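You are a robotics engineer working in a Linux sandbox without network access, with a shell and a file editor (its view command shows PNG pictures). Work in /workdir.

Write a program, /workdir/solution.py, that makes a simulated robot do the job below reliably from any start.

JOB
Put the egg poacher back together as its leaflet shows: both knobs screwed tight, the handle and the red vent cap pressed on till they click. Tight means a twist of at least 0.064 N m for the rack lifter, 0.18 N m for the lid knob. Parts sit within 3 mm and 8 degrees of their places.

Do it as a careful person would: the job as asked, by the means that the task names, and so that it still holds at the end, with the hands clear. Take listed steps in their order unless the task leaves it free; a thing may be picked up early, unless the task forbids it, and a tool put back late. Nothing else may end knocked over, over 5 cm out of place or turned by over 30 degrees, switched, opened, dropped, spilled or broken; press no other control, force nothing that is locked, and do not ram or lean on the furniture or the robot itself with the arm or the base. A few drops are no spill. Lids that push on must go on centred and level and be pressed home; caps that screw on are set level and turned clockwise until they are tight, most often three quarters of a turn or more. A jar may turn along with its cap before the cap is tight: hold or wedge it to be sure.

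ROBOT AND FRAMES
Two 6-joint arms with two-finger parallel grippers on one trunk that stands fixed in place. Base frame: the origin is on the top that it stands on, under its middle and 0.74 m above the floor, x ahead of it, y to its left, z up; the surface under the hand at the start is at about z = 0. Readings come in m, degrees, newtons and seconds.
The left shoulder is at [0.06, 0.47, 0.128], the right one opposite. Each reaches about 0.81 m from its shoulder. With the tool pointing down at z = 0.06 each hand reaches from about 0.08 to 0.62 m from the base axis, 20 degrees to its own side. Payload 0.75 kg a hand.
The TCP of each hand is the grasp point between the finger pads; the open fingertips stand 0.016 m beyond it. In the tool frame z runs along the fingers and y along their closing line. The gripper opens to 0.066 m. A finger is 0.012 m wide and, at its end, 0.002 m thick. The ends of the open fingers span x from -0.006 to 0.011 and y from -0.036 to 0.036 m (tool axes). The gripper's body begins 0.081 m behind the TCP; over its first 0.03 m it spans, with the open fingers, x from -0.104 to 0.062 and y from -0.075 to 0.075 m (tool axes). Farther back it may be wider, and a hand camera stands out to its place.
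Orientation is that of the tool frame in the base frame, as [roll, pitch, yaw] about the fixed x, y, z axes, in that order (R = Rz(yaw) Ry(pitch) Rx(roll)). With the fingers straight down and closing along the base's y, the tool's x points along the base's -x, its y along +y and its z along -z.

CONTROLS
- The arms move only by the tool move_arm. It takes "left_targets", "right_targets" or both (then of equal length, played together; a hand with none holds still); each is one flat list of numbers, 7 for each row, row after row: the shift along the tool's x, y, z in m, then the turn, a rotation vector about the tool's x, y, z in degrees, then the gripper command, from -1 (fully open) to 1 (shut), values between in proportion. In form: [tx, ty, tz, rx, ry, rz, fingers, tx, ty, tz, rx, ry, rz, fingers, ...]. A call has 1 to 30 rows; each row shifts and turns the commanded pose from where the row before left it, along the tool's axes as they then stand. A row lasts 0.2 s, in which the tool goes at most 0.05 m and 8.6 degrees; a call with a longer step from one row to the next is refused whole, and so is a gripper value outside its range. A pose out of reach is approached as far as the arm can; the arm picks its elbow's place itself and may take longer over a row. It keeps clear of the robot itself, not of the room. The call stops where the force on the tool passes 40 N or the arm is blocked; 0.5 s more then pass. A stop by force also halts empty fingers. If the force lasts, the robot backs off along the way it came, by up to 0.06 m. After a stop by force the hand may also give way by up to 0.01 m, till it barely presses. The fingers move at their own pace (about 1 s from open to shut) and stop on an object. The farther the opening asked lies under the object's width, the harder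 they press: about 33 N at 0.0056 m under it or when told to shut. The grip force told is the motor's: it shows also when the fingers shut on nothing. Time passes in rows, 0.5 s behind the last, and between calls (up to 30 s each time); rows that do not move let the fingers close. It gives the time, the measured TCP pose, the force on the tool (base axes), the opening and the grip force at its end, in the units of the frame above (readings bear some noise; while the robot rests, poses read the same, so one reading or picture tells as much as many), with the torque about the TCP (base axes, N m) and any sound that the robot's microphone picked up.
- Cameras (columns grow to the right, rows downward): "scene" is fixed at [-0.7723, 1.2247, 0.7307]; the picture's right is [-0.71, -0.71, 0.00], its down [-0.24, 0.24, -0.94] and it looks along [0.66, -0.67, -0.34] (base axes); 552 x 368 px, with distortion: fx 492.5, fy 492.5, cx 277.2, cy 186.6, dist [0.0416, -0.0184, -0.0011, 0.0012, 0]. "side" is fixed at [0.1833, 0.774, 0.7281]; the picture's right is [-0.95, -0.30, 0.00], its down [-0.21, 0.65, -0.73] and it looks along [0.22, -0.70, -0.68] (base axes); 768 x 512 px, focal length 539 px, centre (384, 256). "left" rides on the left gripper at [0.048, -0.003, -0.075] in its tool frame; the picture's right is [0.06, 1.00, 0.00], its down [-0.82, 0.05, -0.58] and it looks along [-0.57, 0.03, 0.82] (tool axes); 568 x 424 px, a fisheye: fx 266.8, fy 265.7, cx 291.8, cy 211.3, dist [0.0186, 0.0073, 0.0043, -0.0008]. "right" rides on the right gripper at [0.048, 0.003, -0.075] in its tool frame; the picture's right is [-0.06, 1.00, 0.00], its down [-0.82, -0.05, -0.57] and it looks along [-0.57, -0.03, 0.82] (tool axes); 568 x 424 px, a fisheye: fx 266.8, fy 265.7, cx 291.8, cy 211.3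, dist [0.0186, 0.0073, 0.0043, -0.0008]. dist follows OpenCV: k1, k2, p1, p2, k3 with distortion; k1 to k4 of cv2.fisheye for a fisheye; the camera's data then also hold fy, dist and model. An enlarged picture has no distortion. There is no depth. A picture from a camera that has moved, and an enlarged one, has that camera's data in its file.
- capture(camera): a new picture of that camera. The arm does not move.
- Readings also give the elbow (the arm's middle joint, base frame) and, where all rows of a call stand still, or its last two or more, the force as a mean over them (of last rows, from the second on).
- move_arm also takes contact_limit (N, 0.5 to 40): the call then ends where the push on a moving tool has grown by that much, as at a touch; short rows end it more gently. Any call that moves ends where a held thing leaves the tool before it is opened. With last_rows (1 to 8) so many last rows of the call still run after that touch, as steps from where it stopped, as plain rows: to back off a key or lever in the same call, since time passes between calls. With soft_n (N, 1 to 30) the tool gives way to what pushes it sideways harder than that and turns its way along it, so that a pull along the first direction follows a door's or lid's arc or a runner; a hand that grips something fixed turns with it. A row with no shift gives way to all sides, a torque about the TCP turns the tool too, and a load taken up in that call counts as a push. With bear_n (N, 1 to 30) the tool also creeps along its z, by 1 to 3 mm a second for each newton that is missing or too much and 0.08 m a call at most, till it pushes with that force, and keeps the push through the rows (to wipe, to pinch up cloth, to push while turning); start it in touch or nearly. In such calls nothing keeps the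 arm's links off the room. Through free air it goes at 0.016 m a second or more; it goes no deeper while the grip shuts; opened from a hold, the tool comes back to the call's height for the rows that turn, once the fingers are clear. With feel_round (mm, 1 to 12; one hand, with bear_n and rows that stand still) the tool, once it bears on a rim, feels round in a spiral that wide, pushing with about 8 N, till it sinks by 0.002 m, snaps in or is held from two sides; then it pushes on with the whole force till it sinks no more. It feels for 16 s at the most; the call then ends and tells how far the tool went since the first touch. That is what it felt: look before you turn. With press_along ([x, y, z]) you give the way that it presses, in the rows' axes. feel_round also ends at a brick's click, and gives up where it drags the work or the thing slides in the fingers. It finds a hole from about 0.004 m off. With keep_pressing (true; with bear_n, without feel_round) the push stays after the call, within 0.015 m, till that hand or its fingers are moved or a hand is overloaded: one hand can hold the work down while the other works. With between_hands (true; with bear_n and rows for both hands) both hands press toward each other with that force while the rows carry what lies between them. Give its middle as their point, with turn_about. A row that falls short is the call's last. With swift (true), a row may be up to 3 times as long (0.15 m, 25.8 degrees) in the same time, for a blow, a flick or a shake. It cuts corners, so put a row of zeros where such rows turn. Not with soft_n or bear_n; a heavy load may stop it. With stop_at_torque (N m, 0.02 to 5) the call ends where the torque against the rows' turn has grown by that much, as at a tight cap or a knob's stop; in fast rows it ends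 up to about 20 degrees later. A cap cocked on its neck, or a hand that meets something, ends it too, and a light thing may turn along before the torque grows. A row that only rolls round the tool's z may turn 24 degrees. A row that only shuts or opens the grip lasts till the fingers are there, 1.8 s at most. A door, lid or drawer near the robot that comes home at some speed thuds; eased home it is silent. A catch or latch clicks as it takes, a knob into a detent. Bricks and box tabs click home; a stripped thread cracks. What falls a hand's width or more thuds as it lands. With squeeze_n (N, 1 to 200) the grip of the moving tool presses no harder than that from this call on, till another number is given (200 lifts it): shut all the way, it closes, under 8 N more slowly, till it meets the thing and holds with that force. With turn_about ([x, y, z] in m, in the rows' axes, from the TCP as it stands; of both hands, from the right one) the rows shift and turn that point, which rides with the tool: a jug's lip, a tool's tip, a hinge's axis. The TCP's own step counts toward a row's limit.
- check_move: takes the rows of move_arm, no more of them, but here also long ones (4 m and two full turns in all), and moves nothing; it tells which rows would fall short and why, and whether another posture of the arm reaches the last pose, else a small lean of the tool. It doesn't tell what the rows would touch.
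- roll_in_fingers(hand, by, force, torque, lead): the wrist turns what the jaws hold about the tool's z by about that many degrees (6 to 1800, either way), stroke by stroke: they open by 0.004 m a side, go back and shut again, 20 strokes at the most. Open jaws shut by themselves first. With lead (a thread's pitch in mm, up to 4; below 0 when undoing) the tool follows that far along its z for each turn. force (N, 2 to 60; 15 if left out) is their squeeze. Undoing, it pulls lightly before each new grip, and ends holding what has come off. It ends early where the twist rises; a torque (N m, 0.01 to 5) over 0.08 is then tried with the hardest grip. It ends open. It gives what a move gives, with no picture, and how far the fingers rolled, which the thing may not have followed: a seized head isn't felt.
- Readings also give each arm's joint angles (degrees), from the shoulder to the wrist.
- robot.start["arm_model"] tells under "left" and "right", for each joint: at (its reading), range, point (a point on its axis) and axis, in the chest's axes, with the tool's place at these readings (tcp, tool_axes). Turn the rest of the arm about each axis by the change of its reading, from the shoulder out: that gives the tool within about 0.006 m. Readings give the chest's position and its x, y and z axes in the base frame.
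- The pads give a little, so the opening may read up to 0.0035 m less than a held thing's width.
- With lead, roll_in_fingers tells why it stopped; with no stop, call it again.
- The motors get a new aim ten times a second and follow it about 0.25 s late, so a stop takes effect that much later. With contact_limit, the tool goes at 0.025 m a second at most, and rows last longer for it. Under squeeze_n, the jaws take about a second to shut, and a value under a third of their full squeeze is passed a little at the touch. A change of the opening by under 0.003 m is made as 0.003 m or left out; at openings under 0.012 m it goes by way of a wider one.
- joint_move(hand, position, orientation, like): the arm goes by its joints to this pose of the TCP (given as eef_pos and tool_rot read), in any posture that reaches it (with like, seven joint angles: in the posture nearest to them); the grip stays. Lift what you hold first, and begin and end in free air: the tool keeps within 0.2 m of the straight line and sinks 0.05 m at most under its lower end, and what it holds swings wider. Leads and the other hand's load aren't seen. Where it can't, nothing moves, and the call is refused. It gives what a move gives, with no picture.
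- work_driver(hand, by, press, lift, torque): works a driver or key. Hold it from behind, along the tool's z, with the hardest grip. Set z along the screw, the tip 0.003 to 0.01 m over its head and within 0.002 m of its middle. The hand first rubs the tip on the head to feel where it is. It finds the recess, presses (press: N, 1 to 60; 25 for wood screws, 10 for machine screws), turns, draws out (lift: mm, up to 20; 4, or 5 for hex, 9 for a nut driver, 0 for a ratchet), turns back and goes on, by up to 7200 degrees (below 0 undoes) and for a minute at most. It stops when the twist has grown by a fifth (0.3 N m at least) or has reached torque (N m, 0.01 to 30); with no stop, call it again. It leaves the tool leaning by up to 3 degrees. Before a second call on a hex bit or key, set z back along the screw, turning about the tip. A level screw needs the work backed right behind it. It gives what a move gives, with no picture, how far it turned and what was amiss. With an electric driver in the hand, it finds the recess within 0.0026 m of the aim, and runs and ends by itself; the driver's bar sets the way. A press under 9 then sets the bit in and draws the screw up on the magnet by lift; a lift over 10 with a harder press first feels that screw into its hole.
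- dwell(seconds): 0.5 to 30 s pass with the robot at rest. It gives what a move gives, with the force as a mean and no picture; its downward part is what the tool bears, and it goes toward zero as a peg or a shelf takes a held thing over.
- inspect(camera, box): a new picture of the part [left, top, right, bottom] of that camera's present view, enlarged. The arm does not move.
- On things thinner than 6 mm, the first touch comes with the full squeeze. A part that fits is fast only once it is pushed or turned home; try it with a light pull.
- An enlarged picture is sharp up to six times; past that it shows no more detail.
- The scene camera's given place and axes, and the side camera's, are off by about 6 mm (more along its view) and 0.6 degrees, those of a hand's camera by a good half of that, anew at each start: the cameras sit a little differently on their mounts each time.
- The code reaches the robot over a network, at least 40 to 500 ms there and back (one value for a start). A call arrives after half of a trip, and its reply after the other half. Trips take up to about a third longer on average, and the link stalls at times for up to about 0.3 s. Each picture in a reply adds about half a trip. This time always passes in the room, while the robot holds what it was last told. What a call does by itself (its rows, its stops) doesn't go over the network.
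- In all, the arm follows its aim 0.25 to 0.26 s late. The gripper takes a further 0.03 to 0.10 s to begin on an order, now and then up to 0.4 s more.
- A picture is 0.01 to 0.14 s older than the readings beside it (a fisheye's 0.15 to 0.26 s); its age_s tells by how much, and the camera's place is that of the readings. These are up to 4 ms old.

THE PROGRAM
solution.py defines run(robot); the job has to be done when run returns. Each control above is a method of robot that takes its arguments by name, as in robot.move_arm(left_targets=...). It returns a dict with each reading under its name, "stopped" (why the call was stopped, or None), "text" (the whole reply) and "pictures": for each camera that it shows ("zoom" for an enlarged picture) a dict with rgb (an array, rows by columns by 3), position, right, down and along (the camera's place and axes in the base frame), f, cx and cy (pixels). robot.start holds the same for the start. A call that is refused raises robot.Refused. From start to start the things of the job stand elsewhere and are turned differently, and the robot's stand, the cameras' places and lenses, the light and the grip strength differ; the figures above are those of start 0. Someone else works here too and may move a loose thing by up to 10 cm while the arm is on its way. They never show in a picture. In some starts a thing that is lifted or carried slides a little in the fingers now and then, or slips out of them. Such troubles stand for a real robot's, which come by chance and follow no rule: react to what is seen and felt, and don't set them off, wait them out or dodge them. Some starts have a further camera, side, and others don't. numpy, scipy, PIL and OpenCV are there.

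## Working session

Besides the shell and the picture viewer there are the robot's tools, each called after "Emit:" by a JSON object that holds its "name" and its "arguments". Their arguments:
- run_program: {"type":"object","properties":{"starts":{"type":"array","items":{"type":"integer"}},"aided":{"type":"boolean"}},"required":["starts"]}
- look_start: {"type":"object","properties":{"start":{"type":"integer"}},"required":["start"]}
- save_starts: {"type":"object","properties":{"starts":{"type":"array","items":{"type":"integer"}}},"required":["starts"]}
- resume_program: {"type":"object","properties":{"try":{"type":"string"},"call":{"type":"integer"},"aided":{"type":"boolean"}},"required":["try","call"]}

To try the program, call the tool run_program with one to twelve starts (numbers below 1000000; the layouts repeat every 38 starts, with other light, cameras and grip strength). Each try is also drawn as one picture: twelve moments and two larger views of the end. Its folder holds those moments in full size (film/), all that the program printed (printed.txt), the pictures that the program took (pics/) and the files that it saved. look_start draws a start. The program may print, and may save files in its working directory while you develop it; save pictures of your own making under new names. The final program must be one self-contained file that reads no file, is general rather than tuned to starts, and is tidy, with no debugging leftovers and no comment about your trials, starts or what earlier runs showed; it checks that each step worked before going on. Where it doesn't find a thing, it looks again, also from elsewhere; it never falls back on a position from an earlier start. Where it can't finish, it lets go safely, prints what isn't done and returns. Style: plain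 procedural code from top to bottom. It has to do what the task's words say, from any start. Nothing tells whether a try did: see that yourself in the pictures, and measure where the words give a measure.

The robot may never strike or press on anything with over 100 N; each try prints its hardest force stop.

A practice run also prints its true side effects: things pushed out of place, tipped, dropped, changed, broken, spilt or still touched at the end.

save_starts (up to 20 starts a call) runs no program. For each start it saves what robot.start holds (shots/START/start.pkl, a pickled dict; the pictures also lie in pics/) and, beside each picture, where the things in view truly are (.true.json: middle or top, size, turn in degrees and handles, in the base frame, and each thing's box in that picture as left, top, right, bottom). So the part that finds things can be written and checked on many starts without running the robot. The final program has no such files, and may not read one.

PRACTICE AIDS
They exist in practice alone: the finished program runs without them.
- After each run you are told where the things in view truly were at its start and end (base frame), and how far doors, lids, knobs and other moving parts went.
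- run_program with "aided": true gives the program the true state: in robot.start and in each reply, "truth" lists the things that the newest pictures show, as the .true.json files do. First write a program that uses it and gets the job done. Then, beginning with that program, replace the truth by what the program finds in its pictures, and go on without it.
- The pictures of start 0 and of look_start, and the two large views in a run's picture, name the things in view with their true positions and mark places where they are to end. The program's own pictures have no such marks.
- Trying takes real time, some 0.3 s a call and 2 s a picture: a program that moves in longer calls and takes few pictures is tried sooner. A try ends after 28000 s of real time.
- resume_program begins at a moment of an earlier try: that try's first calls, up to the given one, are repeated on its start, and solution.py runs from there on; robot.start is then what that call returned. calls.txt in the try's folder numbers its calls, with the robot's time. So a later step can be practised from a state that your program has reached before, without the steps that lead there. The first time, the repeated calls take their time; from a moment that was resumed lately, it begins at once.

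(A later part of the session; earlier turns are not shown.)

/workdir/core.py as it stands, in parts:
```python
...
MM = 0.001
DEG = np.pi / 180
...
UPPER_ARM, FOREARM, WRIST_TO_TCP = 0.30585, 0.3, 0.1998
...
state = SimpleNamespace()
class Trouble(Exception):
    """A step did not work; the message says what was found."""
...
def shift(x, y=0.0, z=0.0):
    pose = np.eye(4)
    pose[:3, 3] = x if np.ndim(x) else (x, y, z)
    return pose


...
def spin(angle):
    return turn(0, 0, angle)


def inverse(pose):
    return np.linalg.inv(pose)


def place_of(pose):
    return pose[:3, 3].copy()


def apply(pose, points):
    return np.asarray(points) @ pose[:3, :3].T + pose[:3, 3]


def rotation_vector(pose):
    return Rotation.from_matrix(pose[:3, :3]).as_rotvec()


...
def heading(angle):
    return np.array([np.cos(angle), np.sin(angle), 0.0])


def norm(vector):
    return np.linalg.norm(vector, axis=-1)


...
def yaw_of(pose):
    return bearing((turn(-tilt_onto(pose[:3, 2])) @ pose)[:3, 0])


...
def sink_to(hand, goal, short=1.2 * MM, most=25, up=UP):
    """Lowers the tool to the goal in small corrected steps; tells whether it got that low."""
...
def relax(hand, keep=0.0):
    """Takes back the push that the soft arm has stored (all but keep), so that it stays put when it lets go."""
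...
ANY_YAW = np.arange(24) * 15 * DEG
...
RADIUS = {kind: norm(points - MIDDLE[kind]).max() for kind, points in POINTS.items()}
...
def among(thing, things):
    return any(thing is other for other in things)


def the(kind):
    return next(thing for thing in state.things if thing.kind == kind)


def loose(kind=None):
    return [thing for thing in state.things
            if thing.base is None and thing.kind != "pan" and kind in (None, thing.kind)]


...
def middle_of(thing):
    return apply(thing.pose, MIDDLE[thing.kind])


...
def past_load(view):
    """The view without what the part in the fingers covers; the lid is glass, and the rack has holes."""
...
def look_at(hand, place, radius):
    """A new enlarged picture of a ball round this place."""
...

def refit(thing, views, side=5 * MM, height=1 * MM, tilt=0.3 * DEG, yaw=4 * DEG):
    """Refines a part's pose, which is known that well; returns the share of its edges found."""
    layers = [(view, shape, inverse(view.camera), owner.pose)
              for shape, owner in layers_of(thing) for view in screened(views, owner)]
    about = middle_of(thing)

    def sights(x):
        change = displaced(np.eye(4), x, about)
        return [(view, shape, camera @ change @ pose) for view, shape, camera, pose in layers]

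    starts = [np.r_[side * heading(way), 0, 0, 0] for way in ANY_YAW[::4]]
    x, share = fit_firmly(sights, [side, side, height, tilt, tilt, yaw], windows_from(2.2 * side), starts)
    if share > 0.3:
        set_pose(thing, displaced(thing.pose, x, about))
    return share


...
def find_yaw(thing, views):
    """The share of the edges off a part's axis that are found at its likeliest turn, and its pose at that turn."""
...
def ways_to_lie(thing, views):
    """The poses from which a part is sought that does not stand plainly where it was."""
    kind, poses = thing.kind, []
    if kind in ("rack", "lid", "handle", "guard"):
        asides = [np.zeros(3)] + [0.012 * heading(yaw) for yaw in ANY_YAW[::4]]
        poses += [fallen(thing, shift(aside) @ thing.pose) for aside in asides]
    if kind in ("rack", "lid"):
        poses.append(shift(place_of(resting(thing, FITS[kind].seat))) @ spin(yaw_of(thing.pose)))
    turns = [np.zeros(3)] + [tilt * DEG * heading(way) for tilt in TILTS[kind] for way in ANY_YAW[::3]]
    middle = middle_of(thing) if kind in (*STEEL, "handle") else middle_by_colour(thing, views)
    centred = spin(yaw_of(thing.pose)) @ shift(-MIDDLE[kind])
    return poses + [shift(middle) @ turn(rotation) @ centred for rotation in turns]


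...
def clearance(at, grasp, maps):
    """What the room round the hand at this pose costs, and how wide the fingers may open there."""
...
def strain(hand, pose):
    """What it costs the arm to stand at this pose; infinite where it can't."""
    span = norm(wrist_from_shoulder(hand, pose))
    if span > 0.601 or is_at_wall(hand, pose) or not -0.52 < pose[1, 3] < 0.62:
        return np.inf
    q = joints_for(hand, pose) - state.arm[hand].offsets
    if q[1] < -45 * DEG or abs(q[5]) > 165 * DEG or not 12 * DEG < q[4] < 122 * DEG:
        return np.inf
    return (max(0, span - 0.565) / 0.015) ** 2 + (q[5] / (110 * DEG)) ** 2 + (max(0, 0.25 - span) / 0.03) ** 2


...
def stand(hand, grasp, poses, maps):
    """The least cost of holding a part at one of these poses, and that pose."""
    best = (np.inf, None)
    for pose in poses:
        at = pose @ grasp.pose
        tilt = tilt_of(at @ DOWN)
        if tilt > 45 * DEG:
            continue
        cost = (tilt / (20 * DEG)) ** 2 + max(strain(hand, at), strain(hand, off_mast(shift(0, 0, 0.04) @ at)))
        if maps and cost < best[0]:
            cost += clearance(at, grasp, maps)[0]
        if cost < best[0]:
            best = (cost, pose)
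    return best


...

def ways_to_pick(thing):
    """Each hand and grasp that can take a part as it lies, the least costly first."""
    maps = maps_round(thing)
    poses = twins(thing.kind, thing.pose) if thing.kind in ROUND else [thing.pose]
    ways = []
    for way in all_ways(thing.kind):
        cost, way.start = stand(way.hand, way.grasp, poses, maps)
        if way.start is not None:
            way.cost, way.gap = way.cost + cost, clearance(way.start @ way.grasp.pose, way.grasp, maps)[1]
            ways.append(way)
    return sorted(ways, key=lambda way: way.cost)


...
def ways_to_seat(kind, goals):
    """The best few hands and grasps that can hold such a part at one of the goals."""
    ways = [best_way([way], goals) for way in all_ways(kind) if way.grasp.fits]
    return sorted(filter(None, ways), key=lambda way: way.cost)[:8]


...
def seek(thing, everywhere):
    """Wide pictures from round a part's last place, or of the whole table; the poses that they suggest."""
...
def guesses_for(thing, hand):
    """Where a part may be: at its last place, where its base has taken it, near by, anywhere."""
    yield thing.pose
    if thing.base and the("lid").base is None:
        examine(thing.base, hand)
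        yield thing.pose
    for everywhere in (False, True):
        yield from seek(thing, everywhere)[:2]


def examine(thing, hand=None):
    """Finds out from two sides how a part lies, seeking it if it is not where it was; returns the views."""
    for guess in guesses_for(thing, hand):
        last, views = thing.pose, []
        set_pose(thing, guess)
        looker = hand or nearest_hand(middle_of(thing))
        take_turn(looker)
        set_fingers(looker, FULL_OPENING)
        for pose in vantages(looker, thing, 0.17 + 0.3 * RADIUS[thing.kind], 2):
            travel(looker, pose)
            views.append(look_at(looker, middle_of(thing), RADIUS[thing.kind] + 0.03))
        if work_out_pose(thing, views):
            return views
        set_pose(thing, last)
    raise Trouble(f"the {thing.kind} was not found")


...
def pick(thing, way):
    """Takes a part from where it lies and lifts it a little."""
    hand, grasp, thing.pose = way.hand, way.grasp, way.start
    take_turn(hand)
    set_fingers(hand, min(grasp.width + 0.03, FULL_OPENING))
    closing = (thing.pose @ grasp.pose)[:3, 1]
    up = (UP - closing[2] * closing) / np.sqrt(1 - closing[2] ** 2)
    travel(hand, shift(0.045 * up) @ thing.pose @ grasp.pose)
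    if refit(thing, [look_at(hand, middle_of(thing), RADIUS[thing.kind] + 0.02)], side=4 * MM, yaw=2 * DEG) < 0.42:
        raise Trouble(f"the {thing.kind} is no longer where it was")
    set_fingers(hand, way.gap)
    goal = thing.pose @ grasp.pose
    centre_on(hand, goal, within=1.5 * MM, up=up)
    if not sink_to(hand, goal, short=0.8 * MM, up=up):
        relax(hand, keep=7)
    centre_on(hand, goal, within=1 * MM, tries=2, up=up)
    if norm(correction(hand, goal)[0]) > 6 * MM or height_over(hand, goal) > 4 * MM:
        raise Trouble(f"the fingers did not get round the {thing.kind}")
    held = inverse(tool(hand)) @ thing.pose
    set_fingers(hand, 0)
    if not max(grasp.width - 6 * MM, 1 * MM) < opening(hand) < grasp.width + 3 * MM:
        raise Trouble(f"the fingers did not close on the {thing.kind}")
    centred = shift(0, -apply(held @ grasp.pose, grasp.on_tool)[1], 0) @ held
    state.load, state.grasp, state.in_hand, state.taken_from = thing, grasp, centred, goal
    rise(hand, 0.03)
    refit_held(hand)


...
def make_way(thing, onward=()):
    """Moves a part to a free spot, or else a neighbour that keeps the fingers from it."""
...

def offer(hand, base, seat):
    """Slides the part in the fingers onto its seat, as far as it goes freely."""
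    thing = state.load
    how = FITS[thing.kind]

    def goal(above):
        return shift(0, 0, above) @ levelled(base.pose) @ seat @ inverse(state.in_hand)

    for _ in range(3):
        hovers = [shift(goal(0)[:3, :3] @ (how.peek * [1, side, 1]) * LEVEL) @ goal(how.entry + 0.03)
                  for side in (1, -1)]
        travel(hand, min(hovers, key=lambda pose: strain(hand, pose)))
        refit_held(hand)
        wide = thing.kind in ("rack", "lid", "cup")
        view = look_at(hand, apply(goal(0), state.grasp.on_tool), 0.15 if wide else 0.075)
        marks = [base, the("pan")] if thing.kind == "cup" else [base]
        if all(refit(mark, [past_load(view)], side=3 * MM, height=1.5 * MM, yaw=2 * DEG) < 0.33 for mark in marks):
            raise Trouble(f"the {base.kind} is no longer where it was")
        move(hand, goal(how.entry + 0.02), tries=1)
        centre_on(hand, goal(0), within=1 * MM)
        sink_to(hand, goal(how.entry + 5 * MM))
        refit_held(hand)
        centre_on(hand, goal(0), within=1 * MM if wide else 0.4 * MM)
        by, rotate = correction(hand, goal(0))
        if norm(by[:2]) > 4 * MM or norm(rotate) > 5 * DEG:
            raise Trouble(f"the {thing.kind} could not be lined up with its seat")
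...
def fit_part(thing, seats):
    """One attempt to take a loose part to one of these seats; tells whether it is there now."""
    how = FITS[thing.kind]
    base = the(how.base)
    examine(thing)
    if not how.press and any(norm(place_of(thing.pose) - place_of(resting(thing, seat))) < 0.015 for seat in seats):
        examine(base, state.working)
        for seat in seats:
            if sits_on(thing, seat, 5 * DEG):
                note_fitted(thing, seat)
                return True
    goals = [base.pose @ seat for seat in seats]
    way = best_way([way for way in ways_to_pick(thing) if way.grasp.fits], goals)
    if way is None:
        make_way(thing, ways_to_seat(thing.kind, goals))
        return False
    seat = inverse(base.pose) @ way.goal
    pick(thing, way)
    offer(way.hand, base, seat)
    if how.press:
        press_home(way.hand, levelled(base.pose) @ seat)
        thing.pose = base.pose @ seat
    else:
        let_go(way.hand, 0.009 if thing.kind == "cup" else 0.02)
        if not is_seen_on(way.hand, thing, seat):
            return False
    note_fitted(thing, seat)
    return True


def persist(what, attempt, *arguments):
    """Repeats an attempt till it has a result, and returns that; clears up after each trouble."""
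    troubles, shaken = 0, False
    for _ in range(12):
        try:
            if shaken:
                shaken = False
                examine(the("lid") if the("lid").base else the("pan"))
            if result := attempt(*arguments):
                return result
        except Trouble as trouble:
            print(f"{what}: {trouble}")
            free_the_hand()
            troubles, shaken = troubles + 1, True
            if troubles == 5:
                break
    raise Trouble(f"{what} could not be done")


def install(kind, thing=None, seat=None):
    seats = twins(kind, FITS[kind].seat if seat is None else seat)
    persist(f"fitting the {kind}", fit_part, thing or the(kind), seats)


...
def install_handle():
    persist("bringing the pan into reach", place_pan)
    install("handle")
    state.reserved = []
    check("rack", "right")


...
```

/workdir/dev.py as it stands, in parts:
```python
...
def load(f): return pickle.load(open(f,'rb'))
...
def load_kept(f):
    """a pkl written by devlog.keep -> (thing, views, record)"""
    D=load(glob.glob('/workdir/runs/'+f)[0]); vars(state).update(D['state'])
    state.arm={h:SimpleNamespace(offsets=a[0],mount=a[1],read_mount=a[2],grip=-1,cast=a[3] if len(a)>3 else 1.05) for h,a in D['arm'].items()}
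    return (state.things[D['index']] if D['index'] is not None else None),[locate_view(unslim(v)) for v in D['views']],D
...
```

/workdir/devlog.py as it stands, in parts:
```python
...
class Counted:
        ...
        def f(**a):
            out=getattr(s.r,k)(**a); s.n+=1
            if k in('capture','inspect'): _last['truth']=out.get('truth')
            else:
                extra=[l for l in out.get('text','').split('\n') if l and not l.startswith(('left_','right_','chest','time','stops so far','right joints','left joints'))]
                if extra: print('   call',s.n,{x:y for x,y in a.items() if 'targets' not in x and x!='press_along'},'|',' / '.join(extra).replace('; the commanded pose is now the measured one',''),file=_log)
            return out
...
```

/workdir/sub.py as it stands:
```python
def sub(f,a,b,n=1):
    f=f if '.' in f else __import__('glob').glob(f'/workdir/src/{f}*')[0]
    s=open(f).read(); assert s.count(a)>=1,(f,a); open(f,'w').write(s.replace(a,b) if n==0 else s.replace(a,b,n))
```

View /workdir/tmp/a.png

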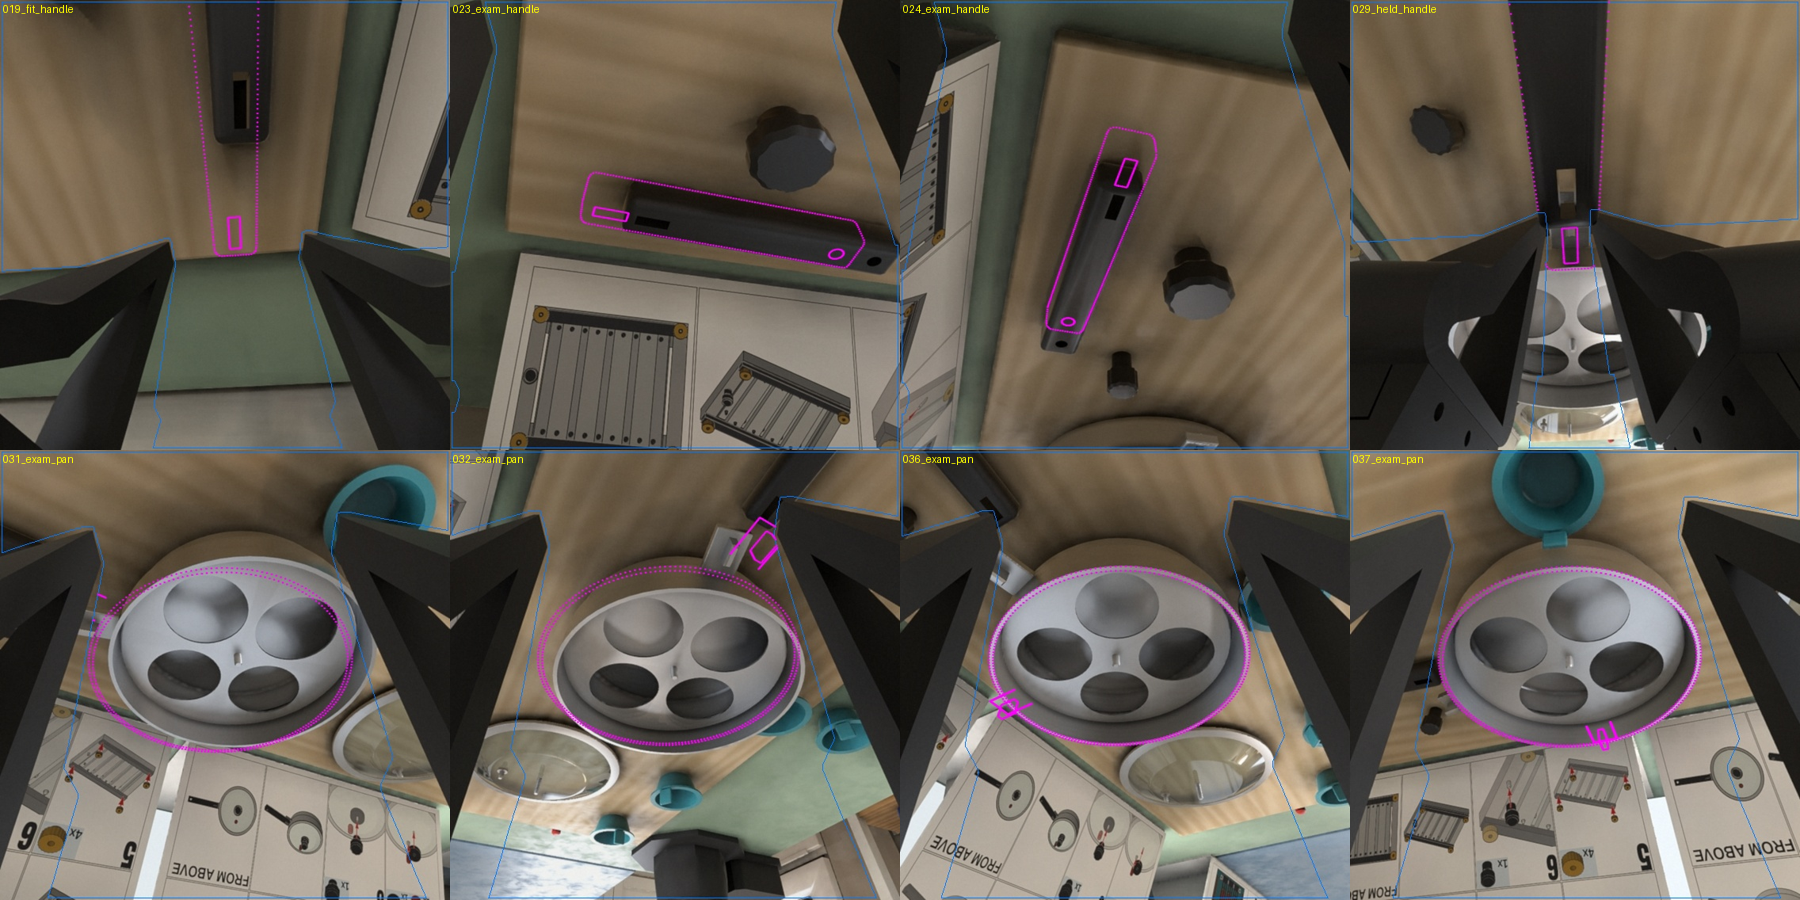

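```bash
cd /workdir; win(){ awk -v a=$2 -v b=$3 '{t=substr($1,2)+0} /^\[/{on=(t>=a && t<=b)} on' runs/$1/log.txt | cut -c1-230; }; echo 77; win 061_start77 112 175| grep -v "exam pan"; win 061_start77 1115 1215| grep -v "exam pan"; echo 85;  win 061_start85 425 490| grep -v "exam pan"; win 061_start85 835 930| grep -v "exam pan"
```

```text
77
[117] #4 exam rack True 0.75 key 0.9 [-0.1  0.5  1.5] -> [ 325.1 -303.1   13. ] tilt[ 0.  -0.1] yaw-23.6 true[-6 -3  0] t0
[117] PICK rack right cost 3.0 w0.006 [ 324.7 -303.4   39.5] tilt[ 11.9 -16.2] yaw36.4v => [406.   18.3  67.1] tilt[17.6 -9.7] yaw60.9v
[124] #5 refit rack 0.87 [ 1.5 -0.1 -0.4] -> [ 326.6 -303.2   12.5] tilt[-0.   0.3] yaw-23.7
[132]   sink True [ 0.8 -0.8  0.3] 39:6 27:5 14:6 6:6 4:6 -0:5
[135] TROUBLE the fingers did not close on the rack [ 325.5 -305.4   37.4] tilt[ 11.3 -15.7] yaw35.9v F[-0.8, -1.3, 2.6] T[-0.03, 0.12, 0.0] w0.0 
[160] #10 exam rack False 0.10 key None [0. 0. 0.] -> [ 326.6 -303.2   12.5] tilt[-0.   0.3] yaw-23.7 true[30 30  0] t0
[1128] #112 exam guard True 0.99 key None [0.6 0.6 2.4] -> [116.7 -63.3   1.3] tilt[ 0. -0.] yaw0.8 true[-2 -1 -1] t0
[1128] PICK guard right cost 0.8 w0.044 [117.1 -62.   18.5] tilt[ 9.7 -2.5] yaw75.8v => [368.5 -12.1 104.6] tilt[ 8.8 -4.4] yaw63.8v
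[1138] #113 refit guard 0.92 [0.1 0.8 0. ] -> [116.8 -62.5   1.3] tilt[ 0. -0.] yaw75.7
[1150]   sink True [ 1.4  1.8 -0.6] 36:6 24:6 12:4 7:5 1:5 1:7 1:13 1:19
   call 902 {} | stopped in row 1 (right hand): the force on the tool passed its limit at 40 N (the readings are from after the stop)
[1152] TROUBLE the fingers did not close on the guard [118.5 -61.3  19.1] tilt[ 9.7 -2.5] yaw75.1v F[-0.2, 2.0, 0.4] T[0.09, 0.09, -0.03] w0.0547 stopped in row 1 (right hand): the force on the tool passed its limit at 40 N (the r
[1166] #116 exam lid True 0.90 key 0.96 [ 5.4 -0.8 -1.2] -> [373.4 -14.2  63.9] tilt[ 0.1 -0. ] yaw-86.1 true[-2 -4  0] t0
[1179] #118 exam guard True 0.98 key None [ 1.  -1.   0.1] -> [117.9 -63.5   1.4] tilt[ 0. -0.] yaw75.0 true[-2 -1 -1] t0
[1179] PICK guard right cost 0.8 w0.044 [118.2 -62.2  18.7] tilt[ 9.7 -2.6] yaw75.0v => [373.9 -13.1 103.4] tilt[ 9.1 -4.4] yaw63.9v
[1189] #119 refit guard 0.94 [ 0.3  0.9 -0.4] -> [118.1 -62.6   1.1] tilt[ 0.1 -0. ] yaw74.9
[1200]   sink False [ 1.2  0.5 -0.8] 30:5 17:5 8:4 4:4 2:5 1:10 1:13 1:16
[1206] #120 held guard 0.93 [1.  0.1 0.2] [ 0.1 -0.6 -0.1] w 0.0403 true[-2 -1 -1] t0
[1214] #121 held guard 0.97 [0. 0. 0.] [-0. -0. -0.] w 0.0403 true[-2 -2 -1] t0
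[1215] #122 refit lid 0.99 [ 0.  -0.5 -0.1] -> [373.4 -14.7  63.8] tilt[ 0.2 -0. ] yaw-86.3
85
[428] #32 exam cup True 0.84 key 0.64 [0.  1.4 0.9] -> [236.3 -40.7  12. ] tilt[-0.1  0. ] yaw-8.4 true[-1  0  1] t0
[428] PICK cup right cost 0.8 w0.003 [268.2 -43.8  61.4] tilt[ 9.8 -1.4] yaw81.6v => [461.9 -94.7  73.9] tilt[ 7.3 -6.9] yaw46.6v
[437] #33 refit cup 0.92 [1.1 0.6 0.3] -> [237.4 -40.1  12.2] tilt[-0.3 -0.1] yaw-9.4
[451]   sink True [-0.2 -0.1  0.6] 51:5 39:5 27:5 15:5 8:6 4:5 2:6 -1:5
[453] TROUBLE the fingers did not close on the cup [268.9 -44.1  59.1] tilt[ 9.6 -1.5] yaw80.8v F[-1.0, -2.4, 1.5] T[0.19, -0.07, -0.02] w0.0 
[483] #38 exam cup False 0.28 key None [0. 0. 0.] -> [237.4 -40.1  12.2] tilt[-0.3 -0.1] yaw-9.4 true[-20  83   0] t0
[839] #80 refit lifter 0.61 [ 1.1 -1.7 -0.4] -> [ 111.7 -178.8   25.1] tilt[-0.4 -0.1] yaw111.2v
   call 589 {} | right hand out of reach, approached as far as the arm can: row 1 (row 1: the arm would meet the robot's body; short by 0.006 m and 0.0 degrees)
   call 590 {} | right hand out of reach, approached as far as the arm can: row 1 (row 1: the arm would meet the robot's body; short by 0.006 m and 0.0 degrees)
   call 591 {} | right hand out of reach, approached as far as the arm can: row 1 (row 1: the arm would meet the robot's body; short by 0.006 m and 0.0 degrees)
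   call 592 {} | right hand out of reach, approached as far as the arm can: row 1 (row 1: the arm would meet the robot's body; short by 0.006 m and 0.0 degrees)
   call 593 {} | right hand out of reach, approached as far as the arm can: row 1 (row 1: the arm would meet the robot's body; short by 0.006 m and 0.0 degrees)
   call 594 {} | right hand out of reach, approached as far as the arm can: row 1 (row 1: the arm would meet the robot's body; short by 0.006 m and 0.0 degrees)
   call 595 {} | right hand out of reach, approached as far as the arm can: row 1 (row 1: the arm would meet the robot's body; short by 0.006 m and 0.0 degrees)
   call 596 {} | right hand out of reach, approached as far as the arm can: row 1 (row 1: the arm would meet the robot's body; short by 0.006 m and 0.0 degrees)
   call 597 {} | right hand out of reach, approached as far as the arm can: row 1 (row 1: the arm would meet the robot's body; short by 0.006 m and 0.0 degrees)
   call 598 {} | right hand out of reach, approached as far as the arm can: row 1 (row 1: the arm would meet the robot's body; short by 0.006 m and 0.0 degrees)
   call 599 {} | right hand out of reach, approached as far as the arm can: row 1 (row 1: the arm would meet the robot's body; short by 0.006 m and 0.0 degrees)
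   call 600 {} | right hand out of reach, approached as far as the arm can: row 1 (row 1: the arm would meet the robot's body; short by 0.006 m and 0.0 degrees)
   call 601 {} | right hand out of reach, approached as far as the arm can: row 1 (row 1: the arm would meet the robot's body; short by 0.006 m and 0.0 degrees)
   call 602 {} | right hand out of reach, approached as far as the arm can: row 1 (row 1: the arm would meet the robot's body; short by 0.006 m and 0.0 degrees)
   call 603 {} | right hand out of reach, approached as far as the arm can: row 1 (row 1: the arm would meet the robot's body; short by 0.006 m and 0.0 degrees)
   call 604 {} | right hand out of reach, approached as far as the arm can: row 1 (row 1: the arm would meet the robot's body; short by 0.006 m and 0.0 degrees)
   call 605 {} | right hand out of reach, approached as far as the arm can: row 1 (row 1: the arm would meet the robot's body; short by 0.006 m and 0.0 degrees)
   call 606 {} | right hand out of reach, approached as far as the arm can: row 1 (row 1: the arm would meet the robot's body; short by 0.006 m and 0.0 degrees)
   call 607 {} | right hand out of reach, approached as far as the arm can: row 1 (row 1: the arm would meet the robot's body; short by 0.006 m and 0.0 degrees)
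   call 608 {} | right hand out of reach, approached as far as the arm can: row 1 (row 1: the arm would meet the robot's body; short by 0.006 m and 0.0 degrees)
   call 609 {} | right hand out of reach, approached as far as the arm can: row 1 (row 1: the arm would meet the robot's body; short by 0.006 m and 0.0 degrees)
   call 610 {} | right hand out of reach, approached as far as the arm can: row 1 (row 1: the arm would meet the robot's body; short by 0.006 m and 0.0 degrees)
   call 611 {} | right hand out of reach, approached as far as the arm can: row 1 (row 1: the arm would meet the robot's body; short by 0.006 m and 0.0 degrees)
[868]   sink False [ -1.3   1.1 -26.4] 40:4 30:4 29:4 29:4 28:3 28:5 28:3 28:4 28:3 28:4 28:3 28:3 27:3 27:3 27:2 27:2 27:2 27:2 27:3 27:2 27:3 27:2 27:2 26:2 26:2
[870] TROUBLE the fingers did not get round the lifter [ 109.7 -171.6   40. ] tilt[-37.5 -14.7] yaw111.1v F[0.2, 1.5, 1.1] T[-0.11, -0.05, 0.07] w0.035 
[903] #85 exam lifter True 0.91 key None [-1.2  1.6  0.5] -> [ 110.5 -177.1   25.6] tilt[-0.3 -0.2] yaw-64.1v true[-1 -2 -1] t180
[903] MAKE WAY lifter 1
[903] PICK lifter right cost 10.2 w0.021 [ 108.8 -168.3   14. ] tilt[-39.6  -7.7] yaw100.9v => [203.5 -16.9  33.5] tilt[33.8 -9.1] yaw75.0v
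[912] #86 refit lifter 0.79 [ 0.7 -0.5 -0.3] -> [ 111.2 -177.6   25.3] tilt[-0.3 -0.2] yaw100.9v
[924]   sink False [-0.8  0.3 -2.4] 37:4 24:4 13:6 7:4 2:7 2:11 2:14
```

```bash
cd /workdir; grep -c "out of reach" runs/0[3-6]*/log.txt | grep -v ":0" | tr '\n' ' '; echo; cat runs/0[4-6]*/log.txt | grep "out of reach" | sed -E 's/.*\(row [0-9]+: //; s/; short.*//' | sort | uniq -c; for k in rack handle cup lifter lid cap guard knob; do echo -n "$k pick-refit: "; cat runs/06[01]_*/log.txt runs/044_*/log.txt | grep -A3 "PICK $k" | grep -E "refit $k" | awk '{print $5}' | sort | head -12 | tr '\n' ' '; echo; echo -n "   held: ";  cat runs/06[01]_*/log.txt runs/044_*/log.txt | grep -E "held $k" | awk '{print $5}' | sort | head -16 | tr '\n' ' '; echo; echo -n "   exam key: "; cat runs/06[01]_*/log.txt runs/044_*/log.txt | grep -E "exam $k True" | awk '{print $8"/"$6}' | grep -v None | sort | head -12 | tr '\n' ' '; echo; done
```

```text
runs/034_start20/log.txt:5 runs/035_start19/log.txt:6 runs/040_start19/log.txt:6 runs/044_start62/log.txt:1 runs/060_start67/log.txt:2 runs/061_start77/log.txt:1 runs/061_start85/log.txt:24 
     10 the arm is stretched
     24 the arm would meet the robot's body
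rack pick-refit: 0.10 0.12 0.27 0.73 0.75 0.78 0.79 0.79 0.80 0.80 0.81 0.82 
   held: 0.56 0.57 0.58 0.60 0.60 0.60 0.60 0.61 0.61 0.61 0.62 0.63 0.64 0.64 0.65 0.65 
   exam key: 0.31/0.46 0.38/0.82 0.39/0.91 0.43/0.95 0.44/0.66 0.44/0.81 0.45/0.80 0.46/0.83 0.47/0.82 0.47/0.85 0.47/0.87 0.47/0.90 
handle pick-refit: 0.07 0.29 0.50 0.76 0.77 0.78 0.78 0.82 0.84 0.84 0.84 0.84 
   held: 0.52 0.54 0.57 0.72 0.77 0.78 0.79 0.79 0.80 0.80 0.80 0.81 0.81 0.81 0.81 0.81 
   exam key: 0.1/0.57 0.39/0.80 0.41/0.88 0.53/0.90 0.55/0.91 0.83/0.85 0.85/0.90 0.86/0.89 0.87/0.88 0.87/0.88 0.87/0.90 0.87/0.91 
cup pick-refit: 0.02 0.08 0.11 0.81 0.81 0.82 0.82 0.82 0.83 0.83 0.83 0.84 
   held: 0.18 0.41 0.44 0.51 0.51 0.51 0.51 0.56 0.56 0.56 0.57 0.57 0.57 0.57 0.57 0.59 
   exam key: 0.33/0.70 0.34/0.66 0.34/0.71 0.35/0.70 0.58/0.78 0.62/0.87 0.62/0.89 0.64/0.84 0.65/0.90 0.66/0.88 0.66/0.89 0.66/0.90 
lifter pick-refit: 0.00 0.22 0.61 0.69 0.70 0.72 0.74 0.76 0.77 0.79 0.80 0.80 
   held: 0.58 0.67 0.70 0.71 0.71 0.74 0.75 0.75 0.75 0.75 0.75 0.75 0.76 0.76 0.76 0.76 
   exam key: 
lid pick-refit: 0.08 0.14 0.79 0.81 0.83 0.83 0.84 0.85 0.86 0.86 0.87 0.89 
   held: 0.63 0.65 0.65 0.71 0.72 0.73 0.77 0.77 0.78 0.79 0.79 0.80 0.81 0.82 0.83 0.83 
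   exam key: 0.6/0.88 0.63/0.85 0.68/0.83 0.68/0.92 0.69/0.90 0.69/0.90 0.69/0.91 0.7/0.83 0.7/0.83 0.7/0.86 0.7/0.87 0.7/0.89 
cap pick-refit: 0.08 1.00 1.00 1.00 1.00 1.00 1.00 1.00 1.00 1.00 1.00 1.00 
   held: 0.77 0.78 0.78 0.79 0.79 0.79 0.79 0.79 0.80 0.80 0.81 0.81 0.82 0.82 0.82 0.85 
   exam key: 
guard pick-refit: 0.86 0.87 0.88 0.88 0.89 0.89 0.90 0.90 0.92 0.92 0.92 0.92 
   held: 0.81 0.84 0.88 0.91 0.92 0.93 0.93 0.93 0.93 0.93 0.94 0.94 0.95 0.95 0.95 0.95 
   exam key: 
knob pick-refit: 0.74 0.76 0.76 0.77 0.78 0.78 0.79 0.79 0.81 0.81 0.81 0.82 
   held: 0.63 0.67 0.71 0.72 0.75 0.77 0.80 0.81 0.81 0.82 0.84 0.84 0.84 0.85 0.85 0.85 
   exam key: 
```

```bash
cd /workdir; cat > tmp/tongue.py <<'EOF'
from dev import *
import core as C
from multiprocessing import Pool
def one(f):
    thing,views,D=load_kept(f[5:])
    if not state.load or state.load.kind!='handle': return None
    views=[past_load(v) for v in views]
    s=refit(thing,views,**D['k']); p0=thing.pose
    k,p=find_yaw(thing,views)
    out=[f[5:-12],round(s,2),round(k,2),round((yaw_of(p)-yaw_of(p0))/DEG,2)]
    for a in (8,-15):
        thing.pose=p0@spin(a*DEG); s=refit(thing,views,**D['k']); k,p=find_yaw(thing,views)
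        out+=['|',round(s,2),round((yaw_of(thing.pose)-yaw_of(p0))/DEG,1),round(k,2),round((yaw_of(p)-yaw_of(p0))/DEG,2)]
    return out
def two(f):
    thing,views,D=load_kept(f[5:])
    if state.load or thing.base: return None
    s=refit(thing,views,**D['k']); p0=thing.pose; out=[f[5:-15],round(s,2)]
    for d in (10,-10,14,-14,20,-20,40,-40):
        thing.pose=p0@shift(d*MM); s=refit(thing,views,**D['k'])
        out+=[f"{s:.2f}{'*' if norm(place_of(thing.pose)-place_of(p0))>2*MM else ''}"]
    return out
if __name__=='__main__':
    with Pool(2) as p:
        for r in p.map(one,sorted(glob.glob('runs/06[01]_*/*fit_pan.pkl')),1):
            if r: print(*r)
        for r in p.map(two,sorted(glob.glob('runs/061_*/*fit_handle.pkl')),1)[:16]:
            if r: print(*r)
EOF
time ./py tmp/tongue.py
```

```text
060_start39/022 0.8 0.74 -0.0 | 0.39 7.5 0.74 0.05 | 0.7 -13.4 0.74 0.02
060_start41/022 0.79 0.82 0.02 | 0.33 8.8 0.82 0.01 | 0.7 -12.8 0.82 0.05
060_start66/022 0.9 0.92 0.01 | 0.4 6.9 0.91 -0.03 | 0.36 -15.4 0.91 -0.03
060_start67/022 0.67 0.83 0.0 | 0.3 8.4 0.84 -0.05 | 0.7 -15.5 0.78 0.06
060_start68/022 0.86 0.92 0.01 | 0.33 7.0 0.93 -0.06 | 0.59 -13.1 0.92 0.01
060_start69/038 0.89 0.85 0.0 | 0.47 7.3 0.85 0.06 | 0.87 -16.8 0.85 0.05
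060_start70/027 0.89 0.85 0.01 | 0.32 7.5 0.85 -0.01 | 0.74 -15.7 0.85 0.03
060_start71/027 0.91 0.86 0.0 | 0.45 6.7 0.85 0.07 | 0.73 -13.5 0.85 0.05
060_start72/027 0.9 0.88 0.01 | 0.38 7.1 0.87 0.01 | 0.71 -13.0 0.88 0.04
060_start73/022 0.96 0.93 -0.01 | 0.38 7.1 0.93 -0.03 | 0.76 -16.1 0.93 0.02
060_start74/032 0.78 0.72 0.01 | 0.39 6.7 0.73 -0.06 | 0.62 -13.0 0.72 0.03
060_start75/027 0.87 0.94 -0.01 | 0.31 6.7 0.95 -0.09 | 0.64 -16.0 0.94 0.02
061_start104/022 0.86 0.83 -0.01 | 0.49 7.0 0.83 -0.02 | 0.45 -14.6 0.83 -0.02
061_start113/027 0.84 0.87 0.0 | 0.29 8.0 0.87 0.0 | 0.77 -15.0 0.86 0.07
061_start76/022 0.91 0.87 0.0 | 0.41 7.2 0.88 0.06 | 0.79 -12.5 0.87 0.0
061_start77/038 0.77 0.72 -0.01 | 0.39 7.4 0.72 -0.02 | 0.86 -15.3 0.71 0.04
061_start78/022 0.92 0.9 0.01 | 0.39 7.3 0.9 0.05 | 0.65 -15.7 0.89 0.04
061_start79/028 0.81 0.83 -0.0 | 0.35 8.5 0.83 -0.1 | 0.78 -13.6 0.84 0.03
061_start80/022 0.77 0.69 -0.01 | 0.41 7.6 0.69 -0.05 | 0.94 -16.3 0.69 0.04
061_start81/022 0.93 0.92 -0.01 | 0.51 7.2 0.92 -0.02 | 0.43 -15.1 0.92 -0.02
061_start82/038 0.9 0.9 0.01 | 0.4 7.5 0.9 0.05 | 0.82 -15.5 0.9 0.06
061_start83/025 0.89 0.87 0.01 | 0.42 7.3 0.87 0.08 | 0.99 -16.2 0.87 0.08
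061_start84/022 0.86 0.85 0.0 | 0.38 6.7 0.85 0.04 | 0.77 -15.9 0.85 0.05
061_start85/027 0.83 0.78 -0.04 | 0.32 7.4 0.77 0.03 | 0.69 -16.3 0.78 0.02
061_start104/019 0.94 0.68* 0.69* 0.62* 0.70* 0.54* 0.59* 0.44* 0.62*
061_start113/019 0.76 0.64* 0.61* 0.65* 0.55* 0.65* 0.54* 0.56* 0.47*
061_start113/024 0.95 0.75* 0.66* 0.69* 0.58* 0.59* 0.56* 0.46* 0.51*
061_start76/019 1.0 0.78* 0.81* 0.71* 0.71* 0.64* 0.57* 0.49* 0.44*
061_start77/035 0.85 0.64* 0.74* 0.63* 0.74* 0.64* 0.65* 0.57* 0.59*
061_start78/019 0.95 0.73* 0.71* 0.60* 0.71* 0.61* 0.57* 0.48* 0.53*
061_start79/019 0.29 0.27* 0.30* 0.28* 0.28* 0.28* 0.26* 0.46* 0.19*
061_start79/025 0.5 0.59* 0.43* 0.62* 0.43* 0.79* 0.41* 0.53* 0.43*
061_start79/040 0.84 0.62* 0.67* 0.61* 0.67* 0.61* 0.56* 0.47* 0.56*
061_start79/045 0.85 0.63* 0.69* 0.62* 0.69* 0.60* 0.57* 0.47* 0.45*
061_start79/050 0.85 0.63* 0.70* 0.60* 0.70* 0.60* 0.57* 0.47* 0.45*
061_start79/055 0.85 0.62* 0.70* 0.61* 0.70* 0.61* 0.56* 0.47* 0.46*
061_start79/060 0.9 0.69* 0.79* 0.61* 0.71* 0.62* 0.57* 0.48* 0.44*
061_start79/065 0.84 0.62* 0.68* 0.61* 0.68* 0.61* 0.56* 0.47* 0.45*
061_start79/070 0.98 0.77* 0.81* 0.61* 0.70* 0.61* 0.57* 0.48* 0.45*
061_start79/075 0.85 0.64* 0.69* 0.60* 0.69* 0.60* 0.57* 0.48* 0.46*
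real	0m24.261s
user	0m45.718s
sys	0m0.569s
```

```bash
cd /workdir; cat > tmp/tongue.py <<'EOF'
from dev import *
import core as C
from multiprocessing import Pool
def two(f):
    thing,views,D=load_kept(f[5:])
    if state.load or thing.base: return None
    s=refit(thing,views,**D['k']); p0=thing.pose; out=[f[5:-15],round(s,2),round(find_yaw(thing,views)[0],2),'|']
    for d in (5,-5,10,-10,14,-14,20,-20,40,-40):
        thing.pose=p0@shift(d*MM); s=refit(thing,views,**D['k'])
        out+=[f"{find_yaw(thing,views)[0]:.2f}{'*' if norm(place_of(thing.pose)-place_of(p0))>2*MM else ' '}"]
    return out
if __name__=='__main__':
    with Pool(2) as p:
        for r in p.map(two,[f for f in sorted(glob.glob('runs/06[01]_*/*fit_handle.pkl')) if '79/' not in f or '025' in f or '040' in f],1):
            if r: print(*r)
EOF
time ./py tmp/tongue.py
```

```text
060_start39/019 0.93 0.89 | 0.89  0.89  0.47* 0.59* 0.47* 0.59* 0.29* 0.20* 0.22* 0.20*
060_start41/019 0.99 0.94 | 0.93  0.93  0.62* 0.46* 0.26* 0.30* 0.22* 0.17* 0.03* 0.03*
060_start66/019 0.94 0.92 | 0.92  0.92  0.51* 0.56* 0.51* 0.50* 0.17* 0.19* 0.12* 0.26*
060_start67/019 0.87 0.8 | 0.81  0.81  0.44* 0.66* 0.20* 0.20* 0.20* 0.14* 0.02* 0.16*
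060_start68/019 0.88 0.82 | 0.82  0.82  0.44* 0.44* 0.21* 0.20* 0.21* 0.14* 0.02* 0.03*
060_start69/024 0.07 0.17 | 0.15* 0.14* 0.10* 0.21* 0.07* 0.25* 0.01* 0.27* 0.01* 0.26*
060_start69/035 1.0 0.94 | 0.94  0.94  0.65* 0.76* 0.44* 0.52* 0.22* 0.15* 0.05* 0.03*
060_start70/024 0.84 0.79 | 0.80  0.80  0.59* 0.73* 0.49* 0.43* 0.29* 0.16* 0.17* 0.07*
060_start71/024 0.98 0.95 | 0.95  0.95  0.53* 0.72* 0.18* 0.53* 0.18* 0.15* 0.00* 0.00*
060_start72/024 0.91 0.85 | 0.86  0.86  0.60* 0.74* 0.32* 0.44* 0.32* 0.22* 0.21* 0.04*
060_start73/019 0.99 0.91 | 0.91  0.91  0.65* 0.72* 0.26* 0.49* 0.23* 0.17* 0.08* 0.14*
060_start74/024 1.0 0.99 | 0.99  0.99  0.40* 0.25* 0.40* 0.25* 0.13* 0.00* 0.00* 0.00*
060_start74/029 0.99 0.92 | 0.92  0.92  0.56* 0.47* 0.27* 0.47* 0.18* 0.14* 0.00* 0.00*
060_start75/019 0.77 0.34 | 0.34  0.34  0.36* 0.25* 0.30* 0.15* 0.29* 0.17* 0.09* 0.21*
060_start75/024 0.82 0.73 | 0.73  0.73  0.79* 0.46* 0.23* 0.22* 0.15* 0.17* 0.12* 0.30*
061_start104/019 0.94 0.95 | 0.94  0.95  0.50* 0.49* 0.36* 0.49* 0.13* 0.14* 0.06* 0.02*
061_start113/019 0.76 0.41 | 0.40  0.41  0.24* 0.24* 0.16* 0.14* 0.16* 0.13* 0.02* 0.15*
061_start113/024 0.95 0.89 | 0.89  0.89  0.67* 0.41* 0.34* 0.18* 0.20* 0.14* 0.00* 0.12*
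061_start76/019 1.0 0.99 | 0.99  0.99  0.58* 0.79* 0.35* 0.47* 0.19* 0.14* 0.03* 0.01*
061_start77/035 0.85 0.81 | 0.81  0.81  0.70* 0.53* 0.42* 0.53* 0.31* 0.31* 0.29* 0.33*
061_start78/019 0.95 0.9 | 0.90  0.90  0.81* 0.46* 0.18* 0.46* 0.18* 0.15* 0.00* 0.19*
061_start79/025 0.5 0.14 | 0.31* 0.14  0.31* 0.01* 0.67* 0.00* 0.82* 0.00* 0.16* 0.02*
061_start79/040 0.84 0.78 | 0.77  0.77  0.78* 0.44* 0.17* 0.44* 0.17* 0.14* 0.00* 0.24*
061_start80/019 0.97 0.9 | 0.89  0.89  0.54* 0.47* 0.30* 0.47* 0.20* 0.14* 0.00* 0.11*
061_start81/019 0.94 0.95 | 0.95  0.95  0.58* 0.67* 0.45* 0.51* 0.25* 0.33* 0.11* 0.21*
061_start82/027 0.97 0.92 | 0.92  0.92  0.46* 0.68* 0.29* 0.68* 0.29* 0.30* 0.34* 0.28*
061_start82/035 1.0 0.96 | 0.96  0.96  0.62* 0.67* 0.41* 0.67* 0.23* 0.16* 0.15* 0.10*
061_start83/022 0.78 0.66 | 0.66  0.66  0.45* 0.44* 0.31* 0.36* 0.24* 0.35* 0.27* 0.27*
061_start84/019 0.86 0.81 | 0.81  0.81  0.40* 0.69* 0.17* 0.57* 0.17* 0.14* 0.00* 0.11*
061_start85/024 1.0 0.95 | 0.95  0.95  0.60* 0.47* 0.31* 0.47* 0.21* 0.14* 0.00* 0.00*
real	0m24.205s
user	0m46.237s
sys	0m0.158s
```

```bash
cd /workdir; ./py - <<'EOF'
from sub import sub
sub('30','''def refit(thing, views, side=5 * MM''','''def slides_of(thing):
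    """The shifts that its edges hardly show: those along the handle's length."""
    return [slide * MM * thing.pose[:3, 0] for slide in range(-72, 73, 6) if slide and thing.kind == "handle"]


def refit(thing, views, side=5 * MM''')
sub('30','''    starts = [np.r_[side * heading(way), 0, 0, 0] for way in ANY_YAW[::4]]
''','''    starts = [np.r_[aside, 0, 0, 0] for aside in [side * heading(way) for way in ANY_YAW[::4]] + slides_of(thing)]
''')
sub('45','''        asides = [np.zeros(3)] + [0.012 * heading(yaw) for yaw in ANY_YAW[::4]]
''','''        asides = [np.zeros(3)] + [0.012 * heading(yaw) for yaw in ANY_YAW[::4]] + slides_of(thing)[::2]
''')
sub('60','''    if refit(thing, [look_at(hand, middle_of(thing), RADIUS[thing.kind] + 0.02)], side=4 * MM, yaw=2 * DEG) < 0.42:
''','''    share = refit(thing, [look_at(hand, middle_of(thing), RADIUS[thing.kind] + 0.02)], side=4 * MM, yaw=2 * DEG)
    if share < 0.48 or norm(place_of(thing.pose) - place_of(way.start)) > 0.012:
''')
sub('60','''    if not sink_to(hand, goal, short=0.8 * MM, up=up):
        relax(hand, keep=7)
''','''    sink_to(hand, goal, short=0.8 * MM, up=up)
    relax(hand, keep=7)
''')
sub('60','''        raise Trouble(f"the fingers did not get round the {thing.kind}")
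''','''        state.shunned.append(goal)
        raise Trouble(f"the fingers did not get round the {thing.kind}")
''')
sub('50','''def ways_to_pick(thing):
''','''def is_shunned(pose):
    """Whether the fingers have failed to get to about this pose."""
    misses = [inverse(pose) @ other for other in state.shunned]
    return any(norm(place_of(miss)) < 0.015 and norm(rotation_vector(miss)) < 20 * DEG for miss in misses)


def ways_to_pick(thing):
''')
sub('50','''        if maps and cost < best[0]:
            cost += clearance(at, grasp, maps)[0]
''','''        if maps and cost < best[0]:
            cost += clearance(at, grasp, maps)[0] + 30 * is_shunned(at)
''')
sub('50','''    return (max(0, span - 0.565) / 0.015) ** 2 + (q[5] / (110 * DEG)) ** 2 + (max(0, 0.25 - span) / 0.03) ** 2
''','''    from_mast = norm(apply(pose, [0, 0, -WRIST_TO_TCP])[:2])
    return ((max(0, span - 0.565) / 0.015) ** 2 + (max(0, 0.25 - span) / 0.03) ** 2
            + (q[5] / (110 * DEG)) ** 2 + (max(0, 0.105 - from_mast) / 0.005) ** 2)
''')
sub('60','''        yield from seek(thing, everywhere)[:2]
''','''        for pose in seek(thing, everywhere)[:2]:
            yield pose if among(thing, loose()) else shift(place_of(pose)) @ spin(yaw_of(thing.pose))
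''')
sub('60','''def examine(thing, hand=None):
    """Finds out from two sides how a part lies, seeking it if it is not where it was; returns the views."""''',
'''def examine(thing, hand=None, sides=2):
    """Finds out from several sides how a part lies, seeking it if it is not where it was; returns the views."""''')
sub('60','''0.17 + 0.3 * RADIUS[thing.kind], 2):''','''0.17 + 0.3 * RADIUS[thing.kind], sides):''')
sub('70','''                examine(the("lid") if the("lid").base else the("pan"))
''','''                examine(the("lid") if the("lid").base else the("pan"), sides=3)
''')
sub('70','''def offer(hand, base, seat):
''','''def is_in_place(thing, base, view):
    """Looks past a part in the fingers where its base is; tells whether the view shows that.

    A cup may hide most of the rack, which goes with the pan; for the handle, the pan's tongue has to show.
    """
    marks = [base, the("pan")] if thing.kind == "cup" else [base]
    if all(refit(mark, [view], side=3 * MM, height=1.5 * MM, yaw=2 * DEG) < 0.33 for mark in marks):
        return False
    if thing.kind != "handle":
        return True
    share, pose = find_yaw(base, [view])
    return share > 0.5 and abs(yaw_of(inverse(base.pose) @ pose)) < 0.5 * DEG


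def offer(hand, base, seat):
''')
sub('70','''        marks = [base, the("pan")] if thing.kind == "cup" else [base]
        if all(refit(mark, [past_load(view)], side=3 * MM, height=1.5 * MM, yaw=2 * DEG) < 0.33 for mark in marks):
''','''        if not is_in_place(thing, base, past_load(view)):
''')
sub('70','''    if way is None:
        make_way(thing, ways_to_seat(thing.kind, goals))
        return False
''','''    if way is None:
        if not (onward := ways_to_seat(thing.kind, goals)):
            raise Trouble(f"the seat of the {thing.kind} is out of reach")
        make_way(thing, onward)
        return False
''')
sub('70','''    install("handle")
    state.reserved = []
''','''    install("handle")
    persist("keeping the pan in reach", place_pan)
    state.reserved = []
''')
EOF
cat src/40_calib.py | sed -n 1,30p
```

```text
# ---------------------------------------------------------------- calibration

SURVEY = [(0.30, 0.07, 0.22, 0), (0.30, 0.07, 0.22, 90), (0.27, 0.16, 0.26, 180), (0.17, 0.12, 0.24, 45),
          (0.25, 0.20, 0.25, -90), (0.39, 0.25, 0.24, 0), (0.37, 0.40, 0.23, 90)]
SIDE = {"left": 1, "right": -1}


def begin(robot):
    state.robot, state.reply, state.arm = robot, robot.start, {}
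    for hand in HANDS:
        lens = make_view(hand, robot.start["pictures"][hand], opening(hand))
        mount = inverse(read_pose(robot.start, hand)) @ lens.read_camera
        fingers = cv2.erode(paint(lens, finger_solids(lens.width)[::2], inverse(mount)), disc(8))
        colours = cv2.blur(lens.rgb, (5, 5))[(fingers > 0) & (lens.rgb.max(2) > 15)] + 3.0
        state.arm[hand] = SimpleNamespace(offsets=np.zeros(6), grip=-1.0, lens=lens, read_mount=mount,
                                          mount=mount, cast=np.median(greenness(colours)))
    state.board, state.things, state.reserved = None, [], []
    state.working, state.heard = None, ""
    state.load = state.grasp = state.in_hand = state.taken_from = None


def survey_pose(hand, x, y, z, yaw):
    return tool_at((x, SIDE[hand] * y, z), -SIDE[hand] * yaw * DEG)


def park(hand):
    move(hand, survey_pose(hand, *SURVEY[-1]), tries=1)


def survey(hand):
```

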